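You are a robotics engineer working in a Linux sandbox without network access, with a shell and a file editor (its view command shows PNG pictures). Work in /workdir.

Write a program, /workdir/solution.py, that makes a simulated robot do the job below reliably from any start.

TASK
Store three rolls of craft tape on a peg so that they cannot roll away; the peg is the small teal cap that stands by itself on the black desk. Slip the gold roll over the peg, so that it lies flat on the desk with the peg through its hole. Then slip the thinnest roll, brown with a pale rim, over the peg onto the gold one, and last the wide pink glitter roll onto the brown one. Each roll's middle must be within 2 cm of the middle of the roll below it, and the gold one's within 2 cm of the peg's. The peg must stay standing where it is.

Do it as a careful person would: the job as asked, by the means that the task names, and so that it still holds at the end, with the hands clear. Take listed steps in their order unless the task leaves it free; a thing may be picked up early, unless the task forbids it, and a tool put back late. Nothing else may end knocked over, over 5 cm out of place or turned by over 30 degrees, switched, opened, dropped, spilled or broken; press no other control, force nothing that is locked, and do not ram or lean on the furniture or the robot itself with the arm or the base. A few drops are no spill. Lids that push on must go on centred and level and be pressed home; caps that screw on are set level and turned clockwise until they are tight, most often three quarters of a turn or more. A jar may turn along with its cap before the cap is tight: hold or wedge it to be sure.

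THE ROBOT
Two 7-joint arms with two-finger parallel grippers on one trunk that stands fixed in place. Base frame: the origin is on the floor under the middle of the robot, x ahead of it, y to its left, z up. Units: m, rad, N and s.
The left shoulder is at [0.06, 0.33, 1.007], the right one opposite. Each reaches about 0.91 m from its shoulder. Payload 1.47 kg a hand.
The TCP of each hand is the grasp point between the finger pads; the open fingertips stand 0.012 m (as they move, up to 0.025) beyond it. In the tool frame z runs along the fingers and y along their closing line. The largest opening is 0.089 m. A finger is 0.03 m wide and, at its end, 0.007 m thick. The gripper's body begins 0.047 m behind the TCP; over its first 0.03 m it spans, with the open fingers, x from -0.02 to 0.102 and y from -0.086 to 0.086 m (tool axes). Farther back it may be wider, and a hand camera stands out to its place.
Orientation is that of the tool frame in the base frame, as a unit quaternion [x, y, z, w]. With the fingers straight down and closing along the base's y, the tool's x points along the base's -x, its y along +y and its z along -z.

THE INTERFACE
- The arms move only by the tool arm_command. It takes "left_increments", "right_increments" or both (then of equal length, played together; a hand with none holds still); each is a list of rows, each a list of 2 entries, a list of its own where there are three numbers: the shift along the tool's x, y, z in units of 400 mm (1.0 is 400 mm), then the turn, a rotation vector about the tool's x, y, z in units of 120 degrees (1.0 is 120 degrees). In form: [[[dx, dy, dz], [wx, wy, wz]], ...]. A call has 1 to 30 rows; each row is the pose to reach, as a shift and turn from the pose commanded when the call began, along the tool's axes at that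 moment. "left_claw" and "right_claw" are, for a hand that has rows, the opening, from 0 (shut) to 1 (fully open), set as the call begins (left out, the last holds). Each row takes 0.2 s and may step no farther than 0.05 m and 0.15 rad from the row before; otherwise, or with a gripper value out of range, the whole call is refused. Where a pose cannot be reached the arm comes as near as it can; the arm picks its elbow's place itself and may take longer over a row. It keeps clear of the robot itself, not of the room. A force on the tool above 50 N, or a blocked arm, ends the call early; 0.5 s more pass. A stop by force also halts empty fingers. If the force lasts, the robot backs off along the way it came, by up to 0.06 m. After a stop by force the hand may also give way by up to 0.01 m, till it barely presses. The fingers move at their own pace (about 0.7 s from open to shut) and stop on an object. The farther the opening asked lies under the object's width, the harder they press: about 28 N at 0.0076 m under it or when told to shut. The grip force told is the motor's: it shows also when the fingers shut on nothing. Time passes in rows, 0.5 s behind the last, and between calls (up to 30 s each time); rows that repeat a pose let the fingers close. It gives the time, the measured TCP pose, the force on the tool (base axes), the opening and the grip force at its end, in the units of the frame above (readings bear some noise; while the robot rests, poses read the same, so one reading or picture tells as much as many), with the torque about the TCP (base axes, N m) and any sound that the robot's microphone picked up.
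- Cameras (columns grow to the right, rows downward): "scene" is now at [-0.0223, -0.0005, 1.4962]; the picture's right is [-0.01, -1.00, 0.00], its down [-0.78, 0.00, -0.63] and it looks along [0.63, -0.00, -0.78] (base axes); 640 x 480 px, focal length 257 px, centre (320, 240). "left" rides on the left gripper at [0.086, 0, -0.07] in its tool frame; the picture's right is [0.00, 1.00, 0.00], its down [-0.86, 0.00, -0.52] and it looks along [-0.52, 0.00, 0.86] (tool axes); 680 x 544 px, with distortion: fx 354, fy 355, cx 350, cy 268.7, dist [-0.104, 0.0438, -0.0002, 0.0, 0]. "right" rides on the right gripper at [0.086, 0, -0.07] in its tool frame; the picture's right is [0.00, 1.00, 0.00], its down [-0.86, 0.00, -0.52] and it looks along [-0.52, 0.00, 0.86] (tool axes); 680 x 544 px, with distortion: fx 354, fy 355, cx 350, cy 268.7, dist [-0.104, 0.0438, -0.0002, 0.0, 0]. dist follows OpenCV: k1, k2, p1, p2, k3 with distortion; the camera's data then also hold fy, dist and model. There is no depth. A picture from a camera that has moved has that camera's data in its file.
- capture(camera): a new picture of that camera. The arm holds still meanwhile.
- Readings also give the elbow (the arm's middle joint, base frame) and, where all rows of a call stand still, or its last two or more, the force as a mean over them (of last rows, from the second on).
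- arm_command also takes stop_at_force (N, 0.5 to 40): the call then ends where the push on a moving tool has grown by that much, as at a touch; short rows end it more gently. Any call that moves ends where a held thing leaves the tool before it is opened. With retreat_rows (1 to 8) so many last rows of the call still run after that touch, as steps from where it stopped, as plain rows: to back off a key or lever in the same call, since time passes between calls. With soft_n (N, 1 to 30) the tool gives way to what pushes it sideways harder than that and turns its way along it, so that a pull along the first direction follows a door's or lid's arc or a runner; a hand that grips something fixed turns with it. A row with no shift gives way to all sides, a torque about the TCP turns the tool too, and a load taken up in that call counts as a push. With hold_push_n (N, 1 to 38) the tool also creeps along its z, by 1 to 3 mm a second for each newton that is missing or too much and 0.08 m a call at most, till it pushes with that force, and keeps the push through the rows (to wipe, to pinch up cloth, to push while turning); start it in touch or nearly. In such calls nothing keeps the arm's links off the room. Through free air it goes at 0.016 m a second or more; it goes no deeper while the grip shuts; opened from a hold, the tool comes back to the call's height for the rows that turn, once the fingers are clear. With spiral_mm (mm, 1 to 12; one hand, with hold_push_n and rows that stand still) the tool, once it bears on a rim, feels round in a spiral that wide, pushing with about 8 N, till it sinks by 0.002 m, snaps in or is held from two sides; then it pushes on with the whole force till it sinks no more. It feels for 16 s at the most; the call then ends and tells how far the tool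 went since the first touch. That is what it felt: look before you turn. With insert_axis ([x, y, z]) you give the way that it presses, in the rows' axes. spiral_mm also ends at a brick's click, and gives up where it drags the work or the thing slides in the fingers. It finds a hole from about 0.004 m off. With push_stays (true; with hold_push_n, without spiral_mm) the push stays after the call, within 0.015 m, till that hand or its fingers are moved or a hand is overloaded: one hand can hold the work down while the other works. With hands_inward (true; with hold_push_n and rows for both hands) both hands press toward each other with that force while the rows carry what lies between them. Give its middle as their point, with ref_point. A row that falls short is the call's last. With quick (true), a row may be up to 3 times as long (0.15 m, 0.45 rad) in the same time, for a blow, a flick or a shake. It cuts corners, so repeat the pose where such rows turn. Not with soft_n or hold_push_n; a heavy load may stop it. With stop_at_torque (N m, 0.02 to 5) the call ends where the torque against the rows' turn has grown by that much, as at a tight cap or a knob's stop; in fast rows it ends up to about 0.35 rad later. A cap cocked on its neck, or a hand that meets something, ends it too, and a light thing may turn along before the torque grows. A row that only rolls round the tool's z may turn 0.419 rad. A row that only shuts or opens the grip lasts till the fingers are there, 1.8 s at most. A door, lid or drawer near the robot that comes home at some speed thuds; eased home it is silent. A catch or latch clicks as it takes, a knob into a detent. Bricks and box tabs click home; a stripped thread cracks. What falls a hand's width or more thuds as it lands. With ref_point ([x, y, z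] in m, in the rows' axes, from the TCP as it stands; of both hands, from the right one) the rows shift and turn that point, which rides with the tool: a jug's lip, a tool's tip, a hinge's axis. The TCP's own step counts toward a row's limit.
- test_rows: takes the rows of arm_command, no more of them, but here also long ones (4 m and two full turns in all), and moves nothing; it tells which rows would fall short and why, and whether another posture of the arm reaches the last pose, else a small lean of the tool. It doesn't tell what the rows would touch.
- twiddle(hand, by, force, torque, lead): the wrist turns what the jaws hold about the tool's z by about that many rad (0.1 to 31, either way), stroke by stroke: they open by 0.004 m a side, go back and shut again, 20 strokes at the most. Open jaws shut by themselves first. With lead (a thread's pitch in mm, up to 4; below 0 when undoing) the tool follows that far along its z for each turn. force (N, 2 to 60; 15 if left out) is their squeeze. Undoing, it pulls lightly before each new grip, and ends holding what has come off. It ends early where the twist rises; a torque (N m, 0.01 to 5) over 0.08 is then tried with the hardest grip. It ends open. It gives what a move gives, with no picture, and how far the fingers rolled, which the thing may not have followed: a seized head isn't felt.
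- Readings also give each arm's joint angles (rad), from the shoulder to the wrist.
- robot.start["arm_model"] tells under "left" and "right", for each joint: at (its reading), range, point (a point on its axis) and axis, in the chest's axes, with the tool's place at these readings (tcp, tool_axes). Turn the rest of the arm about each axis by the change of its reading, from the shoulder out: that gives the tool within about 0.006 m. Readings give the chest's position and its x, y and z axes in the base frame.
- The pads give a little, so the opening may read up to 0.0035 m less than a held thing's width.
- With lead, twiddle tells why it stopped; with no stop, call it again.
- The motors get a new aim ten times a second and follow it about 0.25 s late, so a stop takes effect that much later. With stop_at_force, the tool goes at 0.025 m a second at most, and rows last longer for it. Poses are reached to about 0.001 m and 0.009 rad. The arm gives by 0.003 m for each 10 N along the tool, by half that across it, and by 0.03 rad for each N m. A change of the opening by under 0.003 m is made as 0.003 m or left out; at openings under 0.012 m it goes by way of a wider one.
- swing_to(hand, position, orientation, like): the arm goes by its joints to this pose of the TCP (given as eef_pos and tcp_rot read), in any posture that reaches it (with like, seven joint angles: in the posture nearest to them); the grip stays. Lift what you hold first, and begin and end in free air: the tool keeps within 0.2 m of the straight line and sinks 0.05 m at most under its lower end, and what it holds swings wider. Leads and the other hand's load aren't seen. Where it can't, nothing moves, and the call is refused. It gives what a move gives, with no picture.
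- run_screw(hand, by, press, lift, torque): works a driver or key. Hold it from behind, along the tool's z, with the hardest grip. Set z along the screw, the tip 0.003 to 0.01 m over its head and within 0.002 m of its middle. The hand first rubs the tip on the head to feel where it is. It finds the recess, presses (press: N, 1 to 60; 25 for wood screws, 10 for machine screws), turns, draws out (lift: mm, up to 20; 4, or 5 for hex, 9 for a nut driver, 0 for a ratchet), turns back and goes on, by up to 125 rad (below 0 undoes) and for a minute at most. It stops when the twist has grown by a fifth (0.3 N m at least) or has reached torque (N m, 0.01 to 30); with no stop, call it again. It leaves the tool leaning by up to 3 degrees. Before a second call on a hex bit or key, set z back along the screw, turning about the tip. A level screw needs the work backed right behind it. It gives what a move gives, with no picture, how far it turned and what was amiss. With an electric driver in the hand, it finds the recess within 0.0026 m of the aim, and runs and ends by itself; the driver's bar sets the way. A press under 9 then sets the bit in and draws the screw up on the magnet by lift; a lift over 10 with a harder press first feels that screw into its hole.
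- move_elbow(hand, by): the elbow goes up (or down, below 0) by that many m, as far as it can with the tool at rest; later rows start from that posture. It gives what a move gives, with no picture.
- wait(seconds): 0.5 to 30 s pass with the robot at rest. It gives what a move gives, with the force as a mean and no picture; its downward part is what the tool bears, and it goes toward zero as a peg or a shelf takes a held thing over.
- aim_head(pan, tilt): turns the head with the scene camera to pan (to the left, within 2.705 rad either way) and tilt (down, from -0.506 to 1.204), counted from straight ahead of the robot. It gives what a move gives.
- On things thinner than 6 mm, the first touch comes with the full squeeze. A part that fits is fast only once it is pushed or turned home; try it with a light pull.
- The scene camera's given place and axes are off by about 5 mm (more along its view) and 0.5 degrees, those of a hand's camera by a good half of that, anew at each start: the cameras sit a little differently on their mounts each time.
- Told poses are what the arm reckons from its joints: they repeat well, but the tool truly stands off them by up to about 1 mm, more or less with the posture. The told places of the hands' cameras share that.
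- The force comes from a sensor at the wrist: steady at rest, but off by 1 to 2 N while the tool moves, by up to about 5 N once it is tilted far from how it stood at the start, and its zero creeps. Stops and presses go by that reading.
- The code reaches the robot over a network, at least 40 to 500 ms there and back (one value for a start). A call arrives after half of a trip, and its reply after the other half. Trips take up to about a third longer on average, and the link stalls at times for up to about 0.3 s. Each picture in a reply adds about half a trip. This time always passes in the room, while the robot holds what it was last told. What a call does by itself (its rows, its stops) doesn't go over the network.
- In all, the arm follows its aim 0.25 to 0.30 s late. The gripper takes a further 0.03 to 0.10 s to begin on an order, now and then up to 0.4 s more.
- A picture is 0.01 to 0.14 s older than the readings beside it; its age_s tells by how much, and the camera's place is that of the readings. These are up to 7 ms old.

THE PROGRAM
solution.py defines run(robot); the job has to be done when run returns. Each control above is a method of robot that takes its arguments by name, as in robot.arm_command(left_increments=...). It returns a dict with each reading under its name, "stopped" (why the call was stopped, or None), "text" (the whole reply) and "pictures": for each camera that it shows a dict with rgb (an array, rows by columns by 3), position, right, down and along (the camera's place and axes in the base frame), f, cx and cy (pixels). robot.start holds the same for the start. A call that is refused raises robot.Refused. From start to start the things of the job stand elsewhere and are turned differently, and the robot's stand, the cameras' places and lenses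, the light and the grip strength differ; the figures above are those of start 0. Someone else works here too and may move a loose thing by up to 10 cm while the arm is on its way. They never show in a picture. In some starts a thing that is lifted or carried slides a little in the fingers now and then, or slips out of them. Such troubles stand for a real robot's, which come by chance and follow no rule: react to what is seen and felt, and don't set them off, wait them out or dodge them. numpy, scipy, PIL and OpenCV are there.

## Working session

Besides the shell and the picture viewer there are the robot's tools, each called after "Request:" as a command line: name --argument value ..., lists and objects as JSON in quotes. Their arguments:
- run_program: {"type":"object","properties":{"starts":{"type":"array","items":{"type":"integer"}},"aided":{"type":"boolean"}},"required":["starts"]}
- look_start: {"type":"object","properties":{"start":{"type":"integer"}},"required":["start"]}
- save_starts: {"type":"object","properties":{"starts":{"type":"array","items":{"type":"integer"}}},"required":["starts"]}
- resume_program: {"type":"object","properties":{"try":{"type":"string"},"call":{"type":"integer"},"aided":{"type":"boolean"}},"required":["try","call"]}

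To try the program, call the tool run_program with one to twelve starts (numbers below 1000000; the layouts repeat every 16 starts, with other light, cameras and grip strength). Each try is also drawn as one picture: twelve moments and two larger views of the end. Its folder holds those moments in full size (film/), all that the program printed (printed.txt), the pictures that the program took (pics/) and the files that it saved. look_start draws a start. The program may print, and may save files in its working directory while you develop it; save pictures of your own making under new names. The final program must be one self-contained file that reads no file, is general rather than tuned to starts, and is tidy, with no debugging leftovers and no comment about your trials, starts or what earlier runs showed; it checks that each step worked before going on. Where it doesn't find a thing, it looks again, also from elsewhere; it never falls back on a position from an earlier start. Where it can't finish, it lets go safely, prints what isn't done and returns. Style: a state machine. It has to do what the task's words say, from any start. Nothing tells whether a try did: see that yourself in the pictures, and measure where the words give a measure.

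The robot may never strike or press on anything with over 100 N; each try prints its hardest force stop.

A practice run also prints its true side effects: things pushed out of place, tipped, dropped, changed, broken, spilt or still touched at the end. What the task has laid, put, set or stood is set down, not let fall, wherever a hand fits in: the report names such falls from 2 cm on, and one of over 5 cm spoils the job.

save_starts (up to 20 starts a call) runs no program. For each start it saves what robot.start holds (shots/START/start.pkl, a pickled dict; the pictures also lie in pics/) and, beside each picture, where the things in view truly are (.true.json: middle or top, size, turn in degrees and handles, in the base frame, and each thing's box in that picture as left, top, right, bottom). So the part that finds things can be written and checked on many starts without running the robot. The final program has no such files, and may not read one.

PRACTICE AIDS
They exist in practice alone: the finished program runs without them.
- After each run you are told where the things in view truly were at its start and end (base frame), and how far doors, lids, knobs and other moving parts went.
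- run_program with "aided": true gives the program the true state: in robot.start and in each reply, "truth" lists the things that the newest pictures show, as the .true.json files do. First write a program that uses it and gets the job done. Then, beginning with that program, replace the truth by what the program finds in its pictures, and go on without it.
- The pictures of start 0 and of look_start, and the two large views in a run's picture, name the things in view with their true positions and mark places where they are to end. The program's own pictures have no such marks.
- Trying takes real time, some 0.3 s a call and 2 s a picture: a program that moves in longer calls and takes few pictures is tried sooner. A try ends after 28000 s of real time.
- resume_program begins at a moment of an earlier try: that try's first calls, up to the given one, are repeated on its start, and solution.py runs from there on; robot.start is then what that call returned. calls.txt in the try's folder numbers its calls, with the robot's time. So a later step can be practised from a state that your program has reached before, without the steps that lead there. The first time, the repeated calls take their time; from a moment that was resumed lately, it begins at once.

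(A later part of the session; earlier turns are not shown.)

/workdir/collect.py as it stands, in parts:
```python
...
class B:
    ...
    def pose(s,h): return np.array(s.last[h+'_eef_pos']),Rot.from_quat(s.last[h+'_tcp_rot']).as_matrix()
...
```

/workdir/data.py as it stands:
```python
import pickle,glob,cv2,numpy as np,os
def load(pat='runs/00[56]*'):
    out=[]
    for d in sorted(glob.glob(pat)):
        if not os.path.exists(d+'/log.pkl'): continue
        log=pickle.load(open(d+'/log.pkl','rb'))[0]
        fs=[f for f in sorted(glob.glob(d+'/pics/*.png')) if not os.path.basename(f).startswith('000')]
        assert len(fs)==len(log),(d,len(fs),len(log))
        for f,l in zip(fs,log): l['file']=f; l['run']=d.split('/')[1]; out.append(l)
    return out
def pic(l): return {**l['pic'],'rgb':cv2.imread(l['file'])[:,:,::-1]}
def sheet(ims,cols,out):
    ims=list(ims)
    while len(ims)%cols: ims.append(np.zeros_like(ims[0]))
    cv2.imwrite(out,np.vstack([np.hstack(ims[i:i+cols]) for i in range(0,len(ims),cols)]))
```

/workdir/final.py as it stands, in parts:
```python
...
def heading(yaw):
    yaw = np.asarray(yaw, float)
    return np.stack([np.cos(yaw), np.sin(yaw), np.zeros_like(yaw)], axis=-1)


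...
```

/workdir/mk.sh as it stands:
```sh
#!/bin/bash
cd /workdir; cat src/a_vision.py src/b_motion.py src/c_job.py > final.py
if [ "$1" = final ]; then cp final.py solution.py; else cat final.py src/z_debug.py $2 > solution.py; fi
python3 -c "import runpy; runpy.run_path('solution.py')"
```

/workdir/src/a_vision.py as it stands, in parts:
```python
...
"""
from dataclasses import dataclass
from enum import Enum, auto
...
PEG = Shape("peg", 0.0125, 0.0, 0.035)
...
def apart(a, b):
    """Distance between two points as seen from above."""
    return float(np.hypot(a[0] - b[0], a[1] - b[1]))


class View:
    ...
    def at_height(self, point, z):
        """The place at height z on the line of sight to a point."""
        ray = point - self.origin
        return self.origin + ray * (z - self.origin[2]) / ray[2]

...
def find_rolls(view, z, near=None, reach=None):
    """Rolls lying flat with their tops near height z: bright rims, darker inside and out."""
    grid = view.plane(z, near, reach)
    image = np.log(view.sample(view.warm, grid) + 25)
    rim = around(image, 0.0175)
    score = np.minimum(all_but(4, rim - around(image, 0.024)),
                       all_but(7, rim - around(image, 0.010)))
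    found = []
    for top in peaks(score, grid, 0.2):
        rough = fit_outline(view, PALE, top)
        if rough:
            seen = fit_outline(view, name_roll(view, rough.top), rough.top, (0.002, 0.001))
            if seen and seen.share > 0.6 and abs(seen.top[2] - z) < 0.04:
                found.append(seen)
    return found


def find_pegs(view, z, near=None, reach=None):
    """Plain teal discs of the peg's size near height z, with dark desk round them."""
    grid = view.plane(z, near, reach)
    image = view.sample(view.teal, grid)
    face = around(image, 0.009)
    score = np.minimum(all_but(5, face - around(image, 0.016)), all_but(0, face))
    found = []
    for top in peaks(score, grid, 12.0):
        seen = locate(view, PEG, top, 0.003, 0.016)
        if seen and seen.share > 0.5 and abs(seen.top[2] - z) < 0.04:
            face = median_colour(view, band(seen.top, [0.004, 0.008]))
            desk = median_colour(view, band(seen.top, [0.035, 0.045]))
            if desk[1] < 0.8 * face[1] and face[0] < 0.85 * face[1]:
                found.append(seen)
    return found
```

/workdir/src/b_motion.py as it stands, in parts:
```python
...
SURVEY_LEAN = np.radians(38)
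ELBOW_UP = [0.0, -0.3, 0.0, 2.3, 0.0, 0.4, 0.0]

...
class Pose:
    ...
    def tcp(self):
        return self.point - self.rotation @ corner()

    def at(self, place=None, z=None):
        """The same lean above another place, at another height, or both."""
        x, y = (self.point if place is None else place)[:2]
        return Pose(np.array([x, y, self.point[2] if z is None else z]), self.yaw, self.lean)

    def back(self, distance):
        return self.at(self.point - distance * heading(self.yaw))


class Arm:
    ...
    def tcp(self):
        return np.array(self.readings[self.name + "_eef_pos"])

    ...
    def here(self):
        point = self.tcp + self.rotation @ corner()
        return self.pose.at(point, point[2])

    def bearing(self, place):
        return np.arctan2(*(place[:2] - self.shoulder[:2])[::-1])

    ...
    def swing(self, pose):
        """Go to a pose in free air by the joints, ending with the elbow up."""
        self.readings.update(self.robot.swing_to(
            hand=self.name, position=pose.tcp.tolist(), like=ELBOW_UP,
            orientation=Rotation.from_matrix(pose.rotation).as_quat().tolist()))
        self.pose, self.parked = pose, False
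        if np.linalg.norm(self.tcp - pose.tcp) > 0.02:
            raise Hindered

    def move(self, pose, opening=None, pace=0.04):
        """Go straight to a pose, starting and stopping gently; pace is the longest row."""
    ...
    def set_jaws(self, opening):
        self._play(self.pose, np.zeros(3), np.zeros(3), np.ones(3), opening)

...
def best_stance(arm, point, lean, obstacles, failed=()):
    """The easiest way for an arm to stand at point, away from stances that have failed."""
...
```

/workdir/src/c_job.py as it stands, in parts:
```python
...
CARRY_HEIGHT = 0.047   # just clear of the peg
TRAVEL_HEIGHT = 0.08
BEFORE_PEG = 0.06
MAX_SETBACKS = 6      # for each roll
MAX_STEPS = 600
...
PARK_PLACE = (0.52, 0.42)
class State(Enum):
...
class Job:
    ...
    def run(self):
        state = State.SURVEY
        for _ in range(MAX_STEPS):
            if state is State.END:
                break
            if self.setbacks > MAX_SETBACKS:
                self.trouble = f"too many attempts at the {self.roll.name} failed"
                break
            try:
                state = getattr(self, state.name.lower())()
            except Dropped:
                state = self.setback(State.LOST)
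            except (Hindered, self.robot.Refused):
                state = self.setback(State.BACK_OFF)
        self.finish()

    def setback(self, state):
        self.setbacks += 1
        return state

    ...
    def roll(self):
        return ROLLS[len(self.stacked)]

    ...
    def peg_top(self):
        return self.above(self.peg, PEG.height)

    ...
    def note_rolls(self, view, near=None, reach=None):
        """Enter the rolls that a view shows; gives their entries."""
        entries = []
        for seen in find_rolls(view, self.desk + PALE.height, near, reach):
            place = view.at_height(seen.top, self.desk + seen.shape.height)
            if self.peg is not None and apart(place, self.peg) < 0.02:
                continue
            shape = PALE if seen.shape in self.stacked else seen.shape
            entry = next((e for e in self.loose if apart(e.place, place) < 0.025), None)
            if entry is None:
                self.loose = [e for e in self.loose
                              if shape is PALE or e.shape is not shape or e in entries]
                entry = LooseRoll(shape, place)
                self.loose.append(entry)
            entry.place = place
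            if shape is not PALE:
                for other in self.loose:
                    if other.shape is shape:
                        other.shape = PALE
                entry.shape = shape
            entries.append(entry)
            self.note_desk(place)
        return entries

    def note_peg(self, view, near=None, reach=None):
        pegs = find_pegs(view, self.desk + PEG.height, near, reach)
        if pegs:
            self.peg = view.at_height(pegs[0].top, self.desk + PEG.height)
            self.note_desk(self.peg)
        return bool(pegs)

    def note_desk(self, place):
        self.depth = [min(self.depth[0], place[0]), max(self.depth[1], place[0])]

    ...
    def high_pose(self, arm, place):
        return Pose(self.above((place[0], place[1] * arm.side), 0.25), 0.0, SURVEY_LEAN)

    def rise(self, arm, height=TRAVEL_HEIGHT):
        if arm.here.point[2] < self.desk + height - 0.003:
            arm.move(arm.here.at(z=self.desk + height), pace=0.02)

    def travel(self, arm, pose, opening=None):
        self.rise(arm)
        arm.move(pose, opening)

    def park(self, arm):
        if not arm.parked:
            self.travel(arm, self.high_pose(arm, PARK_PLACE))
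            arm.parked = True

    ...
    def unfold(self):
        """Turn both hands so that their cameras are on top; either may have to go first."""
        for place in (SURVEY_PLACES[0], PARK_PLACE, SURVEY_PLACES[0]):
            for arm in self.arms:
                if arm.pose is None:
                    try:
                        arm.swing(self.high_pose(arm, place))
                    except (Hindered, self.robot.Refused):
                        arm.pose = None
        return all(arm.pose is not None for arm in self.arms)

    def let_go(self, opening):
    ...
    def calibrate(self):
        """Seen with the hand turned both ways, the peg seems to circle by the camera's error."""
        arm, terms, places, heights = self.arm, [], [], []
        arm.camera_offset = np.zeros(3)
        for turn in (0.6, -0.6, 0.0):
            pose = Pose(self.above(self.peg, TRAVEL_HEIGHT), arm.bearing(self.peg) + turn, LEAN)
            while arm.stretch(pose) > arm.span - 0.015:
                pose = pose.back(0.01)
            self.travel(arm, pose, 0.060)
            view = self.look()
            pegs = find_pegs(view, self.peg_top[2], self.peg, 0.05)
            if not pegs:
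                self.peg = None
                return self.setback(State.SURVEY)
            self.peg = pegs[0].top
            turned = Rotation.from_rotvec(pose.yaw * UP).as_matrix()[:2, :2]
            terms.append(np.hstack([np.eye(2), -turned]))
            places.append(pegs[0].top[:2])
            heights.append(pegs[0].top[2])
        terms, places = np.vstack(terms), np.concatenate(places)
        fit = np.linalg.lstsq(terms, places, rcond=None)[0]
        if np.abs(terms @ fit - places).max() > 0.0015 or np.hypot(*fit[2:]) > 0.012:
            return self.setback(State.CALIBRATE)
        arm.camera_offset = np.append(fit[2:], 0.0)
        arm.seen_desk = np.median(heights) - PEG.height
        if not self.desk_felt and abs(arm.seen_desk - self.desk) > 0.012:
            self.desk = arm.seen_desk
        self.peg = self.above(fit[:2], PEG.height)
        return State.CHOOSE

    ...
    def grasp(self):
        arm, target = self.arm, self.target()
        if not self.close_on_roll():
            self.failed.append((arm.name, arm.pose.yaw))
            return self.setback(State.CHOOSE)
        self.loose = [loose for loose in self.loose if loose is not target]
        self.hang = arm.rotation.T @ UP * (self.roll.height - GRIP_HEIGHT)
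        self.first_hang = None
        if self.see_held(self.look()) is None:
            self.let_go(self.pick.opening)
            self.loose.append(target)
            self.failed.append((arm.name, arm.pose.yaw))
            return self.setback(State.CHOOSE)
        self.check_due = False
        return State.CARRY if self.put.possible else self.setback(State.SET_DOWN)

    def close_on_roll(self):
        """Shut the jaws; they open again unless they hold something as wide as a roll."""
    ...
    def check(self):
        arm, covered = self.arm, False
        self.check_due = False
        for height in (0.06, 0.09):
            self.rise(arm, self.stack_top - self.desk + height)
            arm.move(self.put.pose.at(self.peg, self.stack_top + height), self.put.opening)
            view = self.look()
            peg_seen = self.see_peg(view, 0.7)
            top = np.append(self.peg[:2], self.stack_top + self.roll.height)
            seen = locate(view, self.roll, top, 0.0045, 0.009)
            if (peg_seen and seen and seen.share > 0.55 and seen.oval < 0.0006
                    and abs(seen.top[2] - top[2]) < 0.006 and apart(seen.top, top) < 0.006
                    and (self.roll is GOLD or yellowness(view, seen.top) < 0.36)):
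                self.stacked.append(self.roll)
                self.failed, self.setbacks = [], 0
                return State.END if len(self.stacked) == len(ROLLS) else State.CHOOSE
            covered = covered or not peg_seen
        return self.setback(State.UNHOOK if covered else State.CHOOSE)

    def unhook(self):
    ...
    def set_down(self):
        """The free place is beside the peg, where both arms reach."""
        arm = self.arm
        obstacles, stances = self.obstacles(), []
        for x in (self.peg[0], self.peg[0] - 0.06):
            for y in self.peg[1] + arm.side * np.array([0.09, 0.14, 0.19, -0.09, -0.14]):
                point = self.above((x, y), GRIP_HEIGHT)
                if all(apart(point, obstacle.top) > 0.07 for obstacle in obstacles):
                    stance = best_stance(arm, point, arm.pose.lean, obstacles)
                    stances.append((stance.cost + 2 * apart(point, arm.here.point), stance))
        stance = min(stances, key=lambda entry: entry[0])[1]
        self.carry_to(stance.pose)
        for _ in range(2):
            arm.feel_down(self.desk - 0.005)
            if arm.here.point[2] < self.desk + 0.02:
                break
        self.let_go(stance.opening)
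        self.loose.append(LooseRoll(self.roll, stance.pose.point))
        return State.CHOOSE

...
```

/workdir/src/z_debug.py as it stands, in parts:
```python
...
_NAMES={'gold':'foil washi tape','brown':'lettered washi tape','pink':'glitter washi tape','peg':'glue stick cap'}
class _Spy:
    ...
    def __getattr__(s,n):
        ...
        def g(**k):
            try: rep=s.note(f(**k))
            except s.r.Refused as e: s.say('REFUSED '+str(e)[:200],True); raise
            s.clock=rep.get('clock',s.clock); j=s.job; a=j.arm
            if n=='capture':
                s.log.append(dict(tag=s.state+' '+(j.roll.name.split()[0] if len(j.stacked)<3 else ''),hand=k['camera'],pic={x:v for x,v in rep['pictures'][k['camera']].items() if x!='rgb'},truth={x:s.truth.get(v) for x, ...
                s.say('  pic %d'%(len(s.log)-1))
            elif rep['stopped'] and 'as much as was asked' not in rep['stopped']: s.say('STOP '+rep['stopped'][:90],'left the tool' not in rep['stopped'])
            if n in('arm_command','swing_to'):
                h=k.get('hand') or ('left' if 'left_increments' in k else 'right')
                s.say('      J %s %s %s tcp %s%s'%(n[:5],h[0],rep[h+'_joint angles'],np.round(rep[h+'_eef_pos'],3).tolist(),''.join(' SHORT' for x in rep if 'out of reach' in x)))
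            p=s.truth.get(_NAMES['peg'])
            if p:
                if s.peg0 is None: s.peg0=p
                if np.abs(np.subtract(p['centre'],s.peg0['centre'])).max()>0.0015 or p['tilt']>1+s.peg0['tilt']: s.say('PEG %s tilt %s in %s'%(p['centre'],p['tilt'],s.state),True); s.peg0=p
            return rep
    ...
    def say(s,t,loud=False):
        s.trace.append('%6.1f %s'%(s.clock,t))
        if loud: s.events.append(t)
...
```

```bash
cd /workdir && cat tv.py && python3 tv.py 2>&1 | tail -40 | cut -c1-200
```

```text
import sys,time; sys.path.insert(0,'src')
from data import *
from a_vision import *
np.set_printoptions(precision=2,suppress=True,linewidth=200)
S={'gold':GOLD,'brown':BROWN,'pink':PINK,'peg':PEG}
D=load(sys.argv[1] if len(sys.argv)>1 else 'runs/00[56]*'); R={}; t0=time.time(); n=0
for l in D:
    tag=l['tag'].split()[0]
    if tag not in('survey','approach','hover','cal','down'): continue
    v=View(pic(l)); n+=1
    F=find_rolls(v,0.7625)+find_pegs(v,0.785); used=set()
    for k,t in l['truth'].items():
        if not t: continue
        top=np.array(t['centre']); top[2]=round(top[2]-S[k].height/2+0.0001,3)+S[k].height
        px=v.project(top); inside=30<px[0]<650 and 30<px[1]<330
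        m=[i for i,f in enumerate(F) if (f.shape is PEG)==(k=='peg') and apart(v.at_height(f.top,top[2]),top)<0.012]
        used|=set(m)
        if k!='peg' and apart(top,l['truth']['peg']['centre'] if l['truth']['peg'] else [0,0])<0.01: continue
        if not m:
            if inside or (k in l['tag']) or (k=='peg' and tag=='cal'): print('MISS',l['file'],l['tag'],k,px)
            continue
        f=F[m[0]]
        if f.shape not in(S[k],PALE) or (f.shape is PALE and (k=='gold' or l['tag']=='approach '+k)): print('WRONG',l['file'],l['tag'],k,f.shape.name,v.slant(f.top),wall_depth(v,f.top))
        if k!='peg': f=fit_outline(v,S[k],f.top)
        e=(v.at_height(f.top,top[2])-top)*1000
        R.setdefault((tag if tag=='survey' or k in l['tag'] or (k=='peg' and tag=='cal') else 'other',k),[]).append([e[0],e[1],(f.top[2]-top[2])*1000,f.share,f.oval*1000,yellowness(v,f.top),wall_depth(v,f.top)*1000 if v.slant(f.top)>0.3 else np.nan])
    for i,f in enumerate(F):
        if i not in used: print('FALSE',l['file'],l['tag'],f.shape.name,f.top*1000,f.share)
print((time.time()-t0)/n)
import warnings; warnings.simplefilter('ignore')
for k,a in sorted(R.items()):
    a=np.array(a); print(k,len(a),'mean',np.nanmean(a,0),'sd',np.nanstd(a,0)[:3],'min',np.nanmin(a,0)[3:],'max',np.nanmax(a,0)[4:])
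FALSE runs/005_start6/pics/004_left.png survey peg [721.69 -19.54 789.12] 0.6111111111111112
FALSE runs/005_start6/pics/018_right.png hover gold peg [740.71 -48.23 756.59] 0.5416666666666666
FALSE runs/005_start6/pics/054_left.png approach brown peg [735.79 -40.67 775.49] 0.6111111111111112
FALSE runs/005_start6/pics/056_left.png hover brown peg [738.72 -43.99 771.32] 0.5694444444444444
FALSE runs/006_start16/pics/005_right.png survey peg [679.22 -66.37 786.4 ] 0.5972222222222222
WRONG runs/006_start16/pics/009_right.png cal gold roll with a pale rim 0.8782311765918733 0.013000000000000001
FALSE runs/006_start17/pics/005_right.png survey peg [679.03 -65.44 786.59] 0.6111111111111112
FALSE runs/006_start17/pics/041_right.png hover gold peg [687.89 -55.12 760.48] 0.5833333333333334
MISS runs/006_start17/pics/085_left.png down brown brown [345.19 368.41]
MISS runs/006_start17/pics/108_left.png approach pink peg [508.55 212.99]
FALSE runs/006_start20/pics/004_left.png survey peg [686.93 -74.87 774.71] 0.5972222222222222
FALSE runs/006_start21/pics/004_left.png survey peg [718.28 -14.92 793.12] 0.625
FALSE runs/006_start24/pics/004_left.png survey peg [631.86  40.77 807.89] 0.5277777777777778
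FALSE runs/006_start24/pics/105_left.png approach brown peg [642.21   1.94 765.06] 0.6527777777777778
FALSE runs/006_start25/pics/005_right.png survey peg [632.59 -65.69 780.86] 0.6388888888888888
FALSE runs/006_start25/pics/022_right.png down gold peg [635.69 -51.57 753.24] 0.5416666666666666
FALSE runs/006_start25/pics/076_left.png approach brown peg [643.74 -53.89 759.22] 0.5694444444444444
FALSE runs/006_start25/pics/078_left.png hover brown peg [641.14 -52.14 759.57] 0.5833333333333334
MISS runs/006_start25/pics/082_left.png down brown peg [637.66  56.07]
FALSE runs/006_start26/pics/004_left.png survey peg [678.74 -18.88 786.28] 0.6111111111111112
FALSE runs/006_start26/pics/005_right.png survey peg [681.05 -67.88 781.79] 0.5833333333333334
0.26506548163331584
('approach', 'brown') 16 mean [ 1.47  0.67  0.91  1.    0.02 -0.01  8.67] sd [1.74 1.81 3.8 ] min [ 1.    0.01 -0.17  8.  ] max [0.05 0.12 9.  ]
('approach', 'gold') 20 mean [ 0.47 -0.1   0.17  1.    0.02  0.69 13.26] sd [1.42 1.55 3.18] min [ 1.   0.   0.4 13. ] max [ 0.04  0.72 13.5 ]
('approach', 'pink') 14 mean [ 0.71  0.38 -1.42  1.    0.03  0.02 17.21] sd [1.79 1.35 3.41] min [ 1.    0.01 -0.15 17.  ] max [ 0.05  0.13 18.  ]
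('cal', 'peg') 72 mean [ 0.66 -0.08  0.35  0.99  0.06  0.3    nan] sd [1.55 1.71 3.43] min [ 0.93  0.01 -0.04   nan] max [0.14 0.7   nan]
('down', 'brown') 15 mean [0.93 0.59 0.56 1.   0.01 0.07 8.  ] sd [1.87 1.7  2.86] min [ 1.    0.   -0.04  8.  ] max [0.02 0.15 8.  ]
('down', 'gold') 17 mean [-0.14 -0.19  0.74  0.98  0.02  0.63 13.  ] sd [1.7  1.3  2.77] min [ 0.81  0.   -0.08 13.  ] max [ 0.12  0.72 13.  ]
('down', 'pink') 14 mean [ 0.82 -0.13 -2.17  0.99  0.01  0.05   nan] sd [1.41 1.78 3.38] min [ 0.83  0.   -0.14   nan] max [0.07 0.14  nan]
('hover', 'brown') 16 mean [1.14 0.58 0.01 1.   0.02 0.06  nan] sd [1.81 1.85 3.86] min [ 1.    0.   -0.16   nan] max [0.04 0.15  nan]
('hover', 'gold') 19 mean [-0.05 -0.16  0.5   0.99  0.02  0.72 13.5 ] sd [1.48 1.33 2.95] min [ 0.83  0.    0.63 13.5 ] max [ 0.05  0.76 13.5 ]
('hover', 'pink') 14 mean [ 0.86 -0.03 -2.12  0.99  0.02  0.07   nan] sd [1.4  1.83 3.32] min [ 0.9   0.   -0.11   nan] max [0.12 0.15  nan]
('other', 'brown') 18 mean [0.36 2.73 3.17 0.96 0.04 0.05 8.22] sd [1.7  1.84 2.98] min [ 0.76  0.   -0.05  8.  ] max [0.12 0.15 8.5 ]
('other', 'gold') 6 mean [ 0.44 -1.11  0.19  1.    0.03  0.46 13.25] sd [0.59 2.62 2.92] min [ 1.    0.01  0.28 13.  ] max [ 0.04  0.73 13.5 ]
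('other', 'peg') 42 mean [ 0.82  0.89  1.25  0.89  0.1  -0.04 12.6 ] sd [1.93 3.16 6.21] min [ 0.6   0.02 -0.21  0.  ] max [ 0.42  0.06 21.5 ]
('other', 'pink') 45 mean [ 1.1  -0.1   0.5   0.98  0.04  0.02 16.66] sd [2.15 3.   3.81] min [ 0.71  0.   -0.18  6.  ] max [ 0.15  0.13 18.  ]
('survey', 'brown') 15 mean [ 0.97  1.29  3.59  0.99  0.06 -0.03  8.89] sd [2.98 2.97 4.96] min [ 0.86  0.01 -0.15  8.  ] max [ 0.22  0.1  10.  ]
('survey', 'gold') 13 mean [ 1.01 -0.17  0.76  1.    0.03  0.63 13.96] sd [1.86 1.92 3.52] min [ 0.99  0.01  0.56 13.  ] max [ 0.09  0.67 15.5 ]
('survey', 'peg') 21 mean [ 0.78  2.01  3.76  0.96  0.24 -0.05 11.31] sd [2.29 3.19 7.61] min [ 0.9   0.02 -0.22  7.5 ] max [ 0.49  0.01 18.5 ]
('survey', 'pink') 14 mean [ 0.16  1.37  1.05  1.    0.05 -0.03 17.38] sd [2.75 2.66 5.18] min [ 1.    0.02 -0.15 17.  ] max [ 0.12  0.08 19.  ]
```

```bash
cd /workdir && python3 - <<'E'
def sub(p,pairs):
    s=open(p).read()
    for a,b in pairs:
        assert s.count(a)==1,(s.count(a),a)
        s=s.replace(a,b)
    open(p,'w').write(s)
sub('src/a_vision.py',[
('''def find_pegs(view, z, near=None, reach=None):
    """Plain teal discs of the peg's size near height z, with dark desk round them."""''',
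'''def find_peg(view, z, near=None, reach=None):
    """The clearest teal disc of the peg's size near height z with dark desk round it, or None."""'''),
('seen and seen.share > 0.5 and abs(seen.top[2] - z) < 0.04:\n            face','seen and seen.share > 0.7 and abs(seen.top[2] - z) < 0.04:\n            face'),
('''                found.append(seen)
    return found
''' if False else '''face[0] < 0.85 * face[1]:
                found.append(seen)
    return found''','''face[0] < 0.85 * face[1]:
                found.append(seen)
    return max(found, key=lambda seen: seen.share, default=None)'''),
])
sub('src/b_motion.py',[
('ELBOW_UP = [0.0, -0.3, 0.0, 2.3, 0.0, 0.4, 0.0]','ELBOW_UP = [-0.3, 0.0, 2.3, 0.0, 0.4, 0.0]  # the joints beyond the first, which aims the arm'),
('''            hand=self.name, position=pose.tcp.tolist(), like=ELBOW_UP,
            orientation=Rotation.from_matrix(pose.rotation).as_quat().tolist()))''',
'''            hand=self.name, position=pose.tcp.tolist(),
            orientation=Rotation.from_matrix(pose.rotation).as_quat().tolist(),
            like=[-float(self.bearing(pose.point))] + ELBOW_UP))'''),
])
sub('src/c_job.py',[
('TRAVEL_HEIGHT = 0.08','TRAVEL_HEIGHT = 0.09'),
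('MAX_SETBACKS = 6 ','MAX_SETBACKS = 20'+' '),
('''            if self.setbacks > MAX_SETBACKS:
''','''            if self.setbacks > MAX_SETBACKS and state is not State.SET_DOWN:
'''),
('''            if self.peg is not None and apart(place, self.peg) < 0.02:
                continue''','''            if self.peg is not None and min(apart(p, self.peg) for p in (place, seen.top)) < 0.02:
                continue'''),
('''        pegs = find_pegs(view, self.desk + PEG.height, near, reach)
        if pegs:
            self.peg = view.at_height(pegs[0].top, self.desk + PEG.height)
            self.note_desk(self.peg)
        return bool(pegs)
''','''        seen = find_peg(view, self.desk + PEG.height, near, reach)
        if seen:
            self.peg = view.at_height(seen.top, self.desk + PEG.height)
            self.note_desk(self.peg)
'''),
('''        self.rise(arm)
        arm.move(pose, opening)
''','''        """Cross free air by the joints: that also undoes the drift of the arm's posture."""
        self.rise(arm)
        try:
            arm.swing(pose)
        except self.robot.Refused:
            arm.move(pose)
        if opening is not None and abs(arm.opening - opening) > 0.004:
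            arm.set_jaws(opening)
'''),
('''            pegs = find_pegs(view, self.peg_top[2], self.peg, 0.05)
            if not pegs:
                self.peg = None
                return self.setback(State.SURVEY)
            self.peg = pegs[0].top
''','''            seen = find_peg(view, self.peg_top[2], self.peg, 0.05)
            if not seen:
                self.peg = None
                return self.setback(State.SURVEY)
            self.peg = seen.top
'''),
('''            places.append(pegs[0].top[:2])
            heights.append(pegs[0].top[2])''','''            places.append(seen.top[:2])
            heights.append(seen.top[2])'''),
('''        arm, covered = self.arm, False
        self.check_due = False
''','''        arm, covered = self.arm, False
        if apart(arm.here.point, self.peg) > 0.02:
            self.travel(arm, self.put.pose.at(self.peg, self.desk + TRAVEL_HEIGHT))
'''),
('''                self.failed, self.setbacks = [], 0
''','''                self.failed, self.setbacks, self.check_due = [], 0, False
'''),
('''            covered = covered or not peg_seen
''','''            covered = covered or not peg_seen
        self.check_due = covered
'''),
('''        if not self.close_on_roll():
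            self.check_due = True
            return''','''        if not self.close_on_roll():
            return'''),
('''                if all(apart(point, obstacle.top) > 0.07 for obstacle in obstacles):
                    stance = best_stance(arm, point, arm.pose.lean, obstacles)
                    stances.append((stance.cost + 2 * apart(point, arm.here.point), stance))
''','''                stance = best_stance(arm, point, arm.pose.lean, obstacles)
                crowded = sum(max(0, 0.07 - apart(point, other.top)) for other in obstacles)
                stances.append((stance.cost + 500 * crowded + 2 * apart(point, arm.here.point),
                                stance))
'''),
('''        for arm in self.arms:
            self.rise(arm, 0.14)
            arm.swing(self.high_pose(arm, PARK_PLACE))
            arm.parked = True
        return State.CHOOSE
''','''        for arm in self.arms:
            with suppress(Hindered):
                self.rise(arm, 0.12)
            if arm.here.point[2] < self.desk + TRAVEL_HEIGHT:
                arm.move(arm.here.at(z=self.desk + 0.12).back(0.05))
            self.park(arm)
        return State.CHOOSE
'''),
])
sub('src/a_vision.py',[('from dataclasses','from contextlib import suppress\nfrom dataclasses')])
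sub('src/z_debug.py',[("""            p=s.truth.get(_NAMES['peg'])
            if p:""","""                if (rep[h+'_joint angles'][3]<0.65 or any('out of reach' in x for x in rep)) and 'J4' not in str(s.events[-1:]): s.say('J4 %s in %s'%(rep[h+'_joint angles'][3],s.state),True)
            p=s.truth.get(_NAMES['peg'])
            if p:""")])
E
sed -i 's/find_pegs(v,0.785)/[p for p in [find_peg(v,0.785)] if p]/' tv.py; ./mk.sh dev; python3 tv.py 2>&1 | grep -E "MISS|FALSE|WRONG"
```

```text
MISS runs/005_start13/pics/022_right.png down gold gold [185.24 387.56]
MISS runs/005_start13/pics/042_right.png down gold peg [30.39 76.04]
WRONG runs/006_start16/pics/009_right.png cal gold roll with a pale rim 0.8782311765918733 0.013000000000000001
MISS runs/006_start17/pics/085_left.png down brown brown [345.19 368.41]
MISS runs/006_start17/pics/108_left.png approach pink peg [508.55 212.99]
MISS runs/006_start25/pics/076_left.png approach brown peg [518.74  69.82]
MISS runs/006_start25/pics/082_left.png down brown peg [637.66  56.07]
```

Request:
run_program --starts '[28,29,18,22,32,35]' --aided true

```text
start 28: the program ran to its end; ended at 183 s after 127 calls; force stops 0; side effects: none; picture: runs/011_start28/film.png
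truly, at the start (base frame, m): foil washi tape middle [0.668, -0.185, 0.756], turned 42.0 degrees; desk front strip top [0.74, 0.2, 0.75], turned -90.0 degrees; lettered washi tape middle [0.68, 0.46, 0.754], turned -148.0 degrees; glitter washi tape middle [0.729, 0.29, 0.758], turned 23.0 degrees
truly, at the end (base frame, m): foil washi tape middle [0.741, -0.05, 0.756], turned 51.0 degrees; desk front strip top [0.74, 0.2, 0.75], turned -90.0 degrees; lettered washi tape middle [0.74, -0.051, 0.767], turned 169.0 degrees; glitter washi tape middle [0.74, -0.05, 0.779], turned 7.0 degrees
truly, parts that move: ink pad lid turns from 0 (shut) to 180 (open) degrees: 180 at the start, 180 to 180 on the way, 180 at the end
The gold, brown and pink rolls are on the peg.
brown/carry:Dropped; pink /carry:Dropped

start 29: the program ran to its end; ended at 158 s after 107 calls; force stops 0; side effects: none; picture: runs/011_start29/film.png
truly, at the start (base frame, m): foil washi tape middle [0.665, -0.295, 0.756], turned 149.0 degrees; desk front strip top [0.74, 0.15, 0.75], turned -90.0 degrees; lettered washi tape middle [0.857, -0.019, 0.754], turned -74.0 degrees; glitter washi tape middle [0.796, 0.206, 0.758], turned -113.0 degrees; glue stick cap middle [0.74, -0.1, 0.767], turned -90.0 degrees
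truly, at the end (base frame, m): foil washi tape middle [0.741, -0.1, 0.756], turned 171.0 degrees; desk front strip top [0.74, 0.15, 0.75], turned -90.0 degrees; lettered washi tape middle [0.741, -0.101, 0.767], turned -75.0 degrees; glitter washi tape middle [0.74, -0.101, 0.779], turned -135.0 degrees; glue stick middle [0.74, 0.65, 0.791], turned -90.0 degrees
truly, parts that move: ink pad lid turns from 0 (shut) to 180 (open) degrees: 180 at the start, 180 to 180 on the way, 180 at the end
The gold, brown and pink rolls are on the peg.
gold /carry:Dropped

start 18: the program ran to its end; ended at 151 s after 106 calls; force stops 0; side effects: none; picture: runs/011_start18/film.png
truly, at the start (base frame, m): foil washi tape middle [0.716, -0.294, 0.756], turned 171.0 degrees; desk front strip top [0.74, 0.15, 0.75], turned -90.0 degrees; lettered washi tape middle [0.702, 0.299, 0.754], turned -92.0 degrees; glitter washi tape middle [0.832, 0.028, 0.758], turned 177.0 degrees
truly, at the end (base frame, m): foil washi tape middle [0.741, -0.1, 0.756], turned -180.0 degrees; desk front strip top [0.74, 0.15, 0.75], turned -90.0 degrees; lettered washi tape middle [0.741, -0.102, 0.767], turned -122.0 degrees; glitter washi tape middle [0.74, -0.1, 0.779], turned 166.0 degrees; glue stick middle [0.74, 0.65, 0.791], turned -90.0 degrees
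truly, parts that move: ink pad lid turns from 0 (shut) to 180 (open) degrees: 180 at the start, 180 to 180 on the way, 180 at the end; stapler arm turns from 0 (shut) to 9 (open) degrees: -0 at the start, -0 to -0 on the way, -0 at the end
The gold, brown and pink rolls are on the peg.
gold /reach>CHOOSE; gold /approach>CHOOSE; pink /approach>CHOOSE

start 22: the program ran to its end; ended at 150 s after 93 calls; force stops 0; side effects: none; picture: runs/011_start22/film.png
truly, at the start (base frame, m): foil washi tape middle [0.8, -0.01, 0.756], turned -4.0 degrees; desk front strip top [0.74, 0.2, 0.75], turned -90.0 degrees; lettered washi tape middle [0.724, 0.104, 0.754], turned -144.0 degrees; glitter washi tape middle [0.861, -0.105, 0.758], turned -167.0 degrees; glue stick cap middle [0.74, -0.05, 0.767], turned -90.0 degrees
truly, at the end (base frame, m): foil washi tape middle [0.741, -0.049, 0.756], turned -5.0 degrees; desk front strip top [0.74, 0.2, 0.75], turned -90.0 degrees; lettered washi tape middle [0.741, -0.05, 0.767], turned -153.0 degrees; glitter washi tape middle [0.74, -0.05, 0.779], turned -160.0 degrees; glue stick middle [0.74, 0.7, 0.791], turned -90.0 degrees
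The gold, brown and pink rolls are on the peg.

start 32: the program ran to its end; ended at 239 s after 151 calls; force stops 0; side effects: none; picture: runs/011_start32/film.png
truly, at the start (base frame, m): foil washi tape middle [0.796, -0.257, 0.756], turned 73.0 degrees; desk front strip top [0.69, 0.2, 0.75], turned -90.0 degrees; lettered washi tape middle [0.794, 0.432, 0.754], turned -53.0 degrees; glitter washi tape middle [0.731, 0.157, 0.758], turned -2.0 degrees
truly, at the end (base frame, m): foil washi tape middle [0.691, -0.05, 0.756], turned 80.0 degrees; desk front strip top [0.69, 0.2, 0.75], turned -90.0 degrees; lettered washi tape middle [0.691, -0.052, 0.767], turned -91.0 degrees; glitter washi tape middle [0.691, -0.051, 0.779], turned -19.0 degrees; glue stick middle [0.69, 0.7, 0.791], turned -90.0 degrees
truly, parts that move: stapler arm turns from 0 (shut) to 9 (open) degrees: -0 at the start, -0 to -0 on the way, -0 at the end; ink pad lid turns from 0 (shut) to 180 (open) degrees: 180 at the start, 180 to 180 on the way, 180 at the end
The gold, brown and pink rolls are on the peg.
gold /carry:Dropped; gold /reach>CHOOSE; gold /approach>CHOOSE; brown/approach>CHOOSE; brown/carry:Dropped; brown/carry:Dropped

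start 35: the program ran to its end; ended at 137 s after 90 calls; force stops 0; side effects: none; picture: runs/011_start35/film.png
truly, at the start (base frame, m): foil washi tape middle [0.593, -0.383, 0.756], turned -125.0 degrees; desk front strip top [0.64, 0.2, 0.75], turned -90.0 degrees; lettered washi tape middle [0.617, 0.025, 0.754], turned -42.0 degrees; glitter washi tape middle [0.53, 0.147, 0.758], turned -77.0 degrees; glue stick cap middle [0.64, -0.05, 0.767], turned -90.0 degrees
truly, at the end (base frame, m): foil washi tape middle [0.641, -0.05, 0.756], turned -93.0 degrees; desk front strip top [0.64, 0.2, 0.75], turned -90.0 degrees; lettered washi tape middle [0.641, -0.051, 0.767], turned -47.0 degrees; glitter washi tape middle [0.64, -0.05, 0.779], turned -90.0 degrees; glue stick middle [0.64, 0.7, 0.791], turned -90.0 degrees; box lid middle [0.885, 0.295, 0.847], turned -90.0 degrees; eye patch sachet middle [0.87, -0.435, 0.754], turned -85.0 degrees
The gold, brown and pink rolls are on the peg.
```

View /workdir/runs/011_start32/film.png

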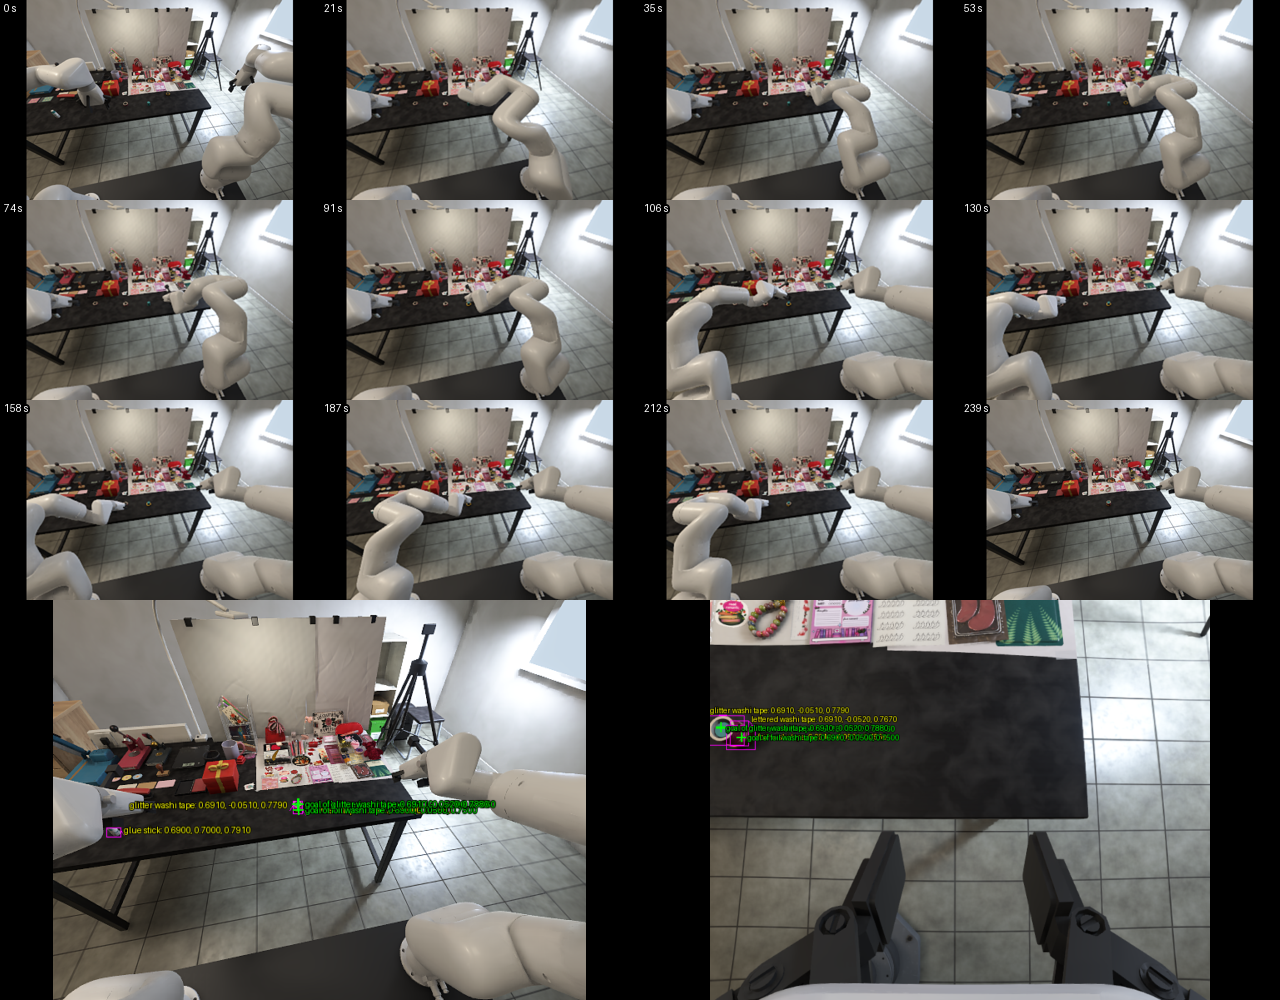

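```bash
cd /workdir && for r in 28 32; do echo == $r; grep -E "J |^ *[0-9.]+ [a-z_]+ (gold|brown|pink) +\[" runs/011_start$r/trace.txt | sed -E 's/ +/ /g; s/\[\(.*//' | awk '/ J /{ if(st=="approach"||st=="carry") print st, $0; next}{st=$2}' | sed -E 's/ J arm_c//; s/,//g' | cut -c1-110 | tail -22; done
```

```text
== 28
approach  24.5 J swing r [0.264 0.218 -0.026 2.567 -0.01 -0.431 0.012] tcp [0.58 -0.203 0.867]
carry  38.4 r [0.206 0.522 0.033 2.241 0.024 -0.408 -0.038] tcp [0.662 -0.187 0.825]
carry  40.7 r [0.379 0.628 0.028 2.033 0.068 -0.304 -0.068] tcp [0.679 -0.074 0.824]
carry  42.9 r [0.396 0.766 0.007 1.761 0.072 -0.171 -0.066] tcp [0.735 -0.052 0.825]
approach  72.5 J swing l [-0.171 0.227 -0.047 2.553 -0.044 -0.428 0.04] tcp [0.588 0.441 0.868]
carry  85.1 l [-0.194 0.539 -0.03 2.208 -0.059 -0.393 0.054] tcp [0.674 0.46 0.824]
carry  88.4 l [-0.593 0.618 0.543 2.201 -0.728 -0.293 0.024] tcp [0.657 0.254 0.825]
carry  90.5 l [-0.164 0.586 0.323 2.164 -0.454 -0.335 0.019] tcp [0.665 0.163 0.825]
approach  97.5 J swing l [0.183 0.201 0.012 2.594 -0.019 -0.442 0.01] tcp [0.577 0.224 0.868]
carry  111.1 l [0.185 0.51 0.012 2.262 -0.01 -0.419 0.0] tcp [0.661 0.208 0.825]
carry  114.6 l [0.518 0.728 0.003 1.84 0.061 -0.211 -0.054] tcp [0.683 -0.018 0.824]
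carry  116.7 l [0.527 0.888 -0.014 1.531 0.059 -0.063 -0.047] tcp [0.735 -0.047 0.824]
approach  128.0 l [0.531 0.798 -0.019 1.55 0.056 0.009 -0.042] tcp [0.735 -0.047 0.868]
approach  129.8 J swing l [0.035 0.309 0.031 2.41 0.026 -0.36 -0.026] tcp [0.636 0.296 0.868]
carry  142.7 l [0.049 0.616 0.016 2.056 0.03 -0.318 -0.035] tcp [0.724 0.292 0.825]
carry  146.3 l [0.469 0.702 0.021 1.885 0.077 -0.23 -0.072] tcp [0.686 0.008 0.826]
approach  152.7 J swing l [0.372 0.375 0.063 2.302 0.075 -0.323 -0.077] tcp [0.615 0.084 0.868]
carry  165.4 l [0.407 0.675 0.03 1.936 0.082 -0.255 -0.084] tcp [0.693 0.049 0.825]
carry  167.1 l [0.515 0.728 0.012 1.845 0.091 -0.22 -0.086] tcp [0.682 -0.017 0.824]
carry  169.3 l [0.531 0.887 -0.014 1.532 0.093 -0.066 -0.075] tcp [0.735 -0.047 0.825]
== 32
approach  57.5 J swing r [0.201 0.372 -0.012 2.313 -0.024 -0.33 0.023] tcp [0.653 -0.213 0.868]
approach  59.6 J swing r [0.208 0.223 -0.019 2.56 -0.017 -0.428 0.016] tcp [0.587 -0.226 0.867]
carry  74.3 r [0.202 0.529 -0.01 2.225 -0.016 -0.398 0.016] tcp [0.671 -0.208 0.825]
carry  76.9 r [0.405 0.532 0.021 2.224 0.028 -0.403 -0.03] tcp [0.629 -0.077 0.824]
carry  79.5 r [0.415 0.654 0.01 1.983 0.035 -0.284 -0.033] tcp [0.683 -0.054 0.824]
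approach  111.5 J swing l [-0.171 0.49 0.024 2.105 0.005 -0.239 -0.016] tcp [0.71 0.427 0.867]
approach  113.3 J swing l [-0.134 0.475 0.002 2.133 0.021 -0.251 -0.012] tcp [0.704 0.419 0.867]
carry  128.2 l [-0.129 0.782 -0.003 1.733 0.021 -0.159 -0.01] tcp [0.789 0.43 0.825]
carry  130.5 l [-0.213 0.661 0.188 1.986 -0.112 -0.272 -0.091] tcp [0.74 0.337 0.824]
approach  139.4 J swing l [-0.07 0.4 0.01 2.262 0.03 -0.305 -0.024] tcp [0.676 0.371 0.868]
carry  154.4 l [-0.065 0.702 0.002 1.892 0.03 -0.237 -0.024] tcp [0.76 0.377 0.824]
carry  158.0 l [-0.293 0.585 0.466 2.22 -0.379 -0.332 -0.136] tcp [0.651 0.163 0.825]
carry  160.8 l [0.504 0.63 0.066 2.025 0.112 -0.298 -0.131] tcp [0.635 -0.018 0.825]
approach  168.1 J swing l [0.517 0.314 0.007 2.405 0.014 -0.361 -0.014] tcp [0.563 0.042 0.867]
carry  182.8 l [0.522 0.616 0.005 2.053 0.021 -0.311 -0.019] tcp [0.637 -0.001 0.825]
carry  184.2 l [0.552 0.634 -0.002 2.032 0.028 -0.312 -0.023] tcp [0.634 -0.017 0.824]
carry  186.7 l [0.555 0.768 -0.007 1.766 0.03 -0.182 -0.023] tcp [0.684 -0.047 0.825]
approach  201.2 l [0.562 0.679 -0.016 1.773 0.03 -0.101 -0.019] tcp [0.685 -0.049 0.868]
approach  203.0 J swing l [0.246 0.365 0.01 2.323 0.007 -0.335 -0.009] tcp [0.642 0.178 0.868]
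carry  218.9 l [0.255 0.667 0.003 1.96 0.012 -0.272 -0.012] tcp [0.725 0.156 0.825]
carry  222.1 l [0.534 0.632 0.019 2.028 0.04 -0.304 -0.042] tcp [0.634 -0.017 0.824]
carry  224.8 l [0.545 0.761 0.007 1.773 0.044 -0.178 -0.042] tcp [0.683 -0.046 0.825]
```

```bash
cd /workdir && cat > src/inj_drop.py <<'E'

def _inject(job,spy):
    rng=np.random.default_rng(int(abs(spy.start['left_eef_pos'][0])*1e5+abs(spy.start['right_eef_pos'][1])*1e7)); done=set(); orig=job.lower; olost=job.lost
    def lower():
        if job.roll in done: return orig()
        done.add(job.roll); arm=job.arm
        r=rng.uniform(*_RANGE); a=rng.uniform(0,6.28)
        arm.move(arm.here.at(arm.here.point+r*heading(a),job.desk+0.047))
        spy.say('INJ %s r=%.0f a=%.1f'%(job.roll.name[:5],r*1000,(a-arm.pose.yaw)%6.28),True)
        arm.holding=False; arm.set_jaws(0.05); raise Dropped
    def lost():
        out=olost(); t=spy.truth.get(_NAMES[job.roll.name.split()[0]]); p=spy.truth.get(_NAMES['peg'])
        spy.say('landed %s z %s tilt %s'%((np.subtract(t['centre'],p['centre'])[:2]*1000).round(),t['centre'][2],t['tilt']),True); return out
    job.lower=lower; job.lost=lost
E
(cat src/inj_drop.py; echo "_RANGE=(0.002,0.03)") > /tmp/i.py; ./mk.sh dev /tmp/i.py
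```

```text
(no output)
```

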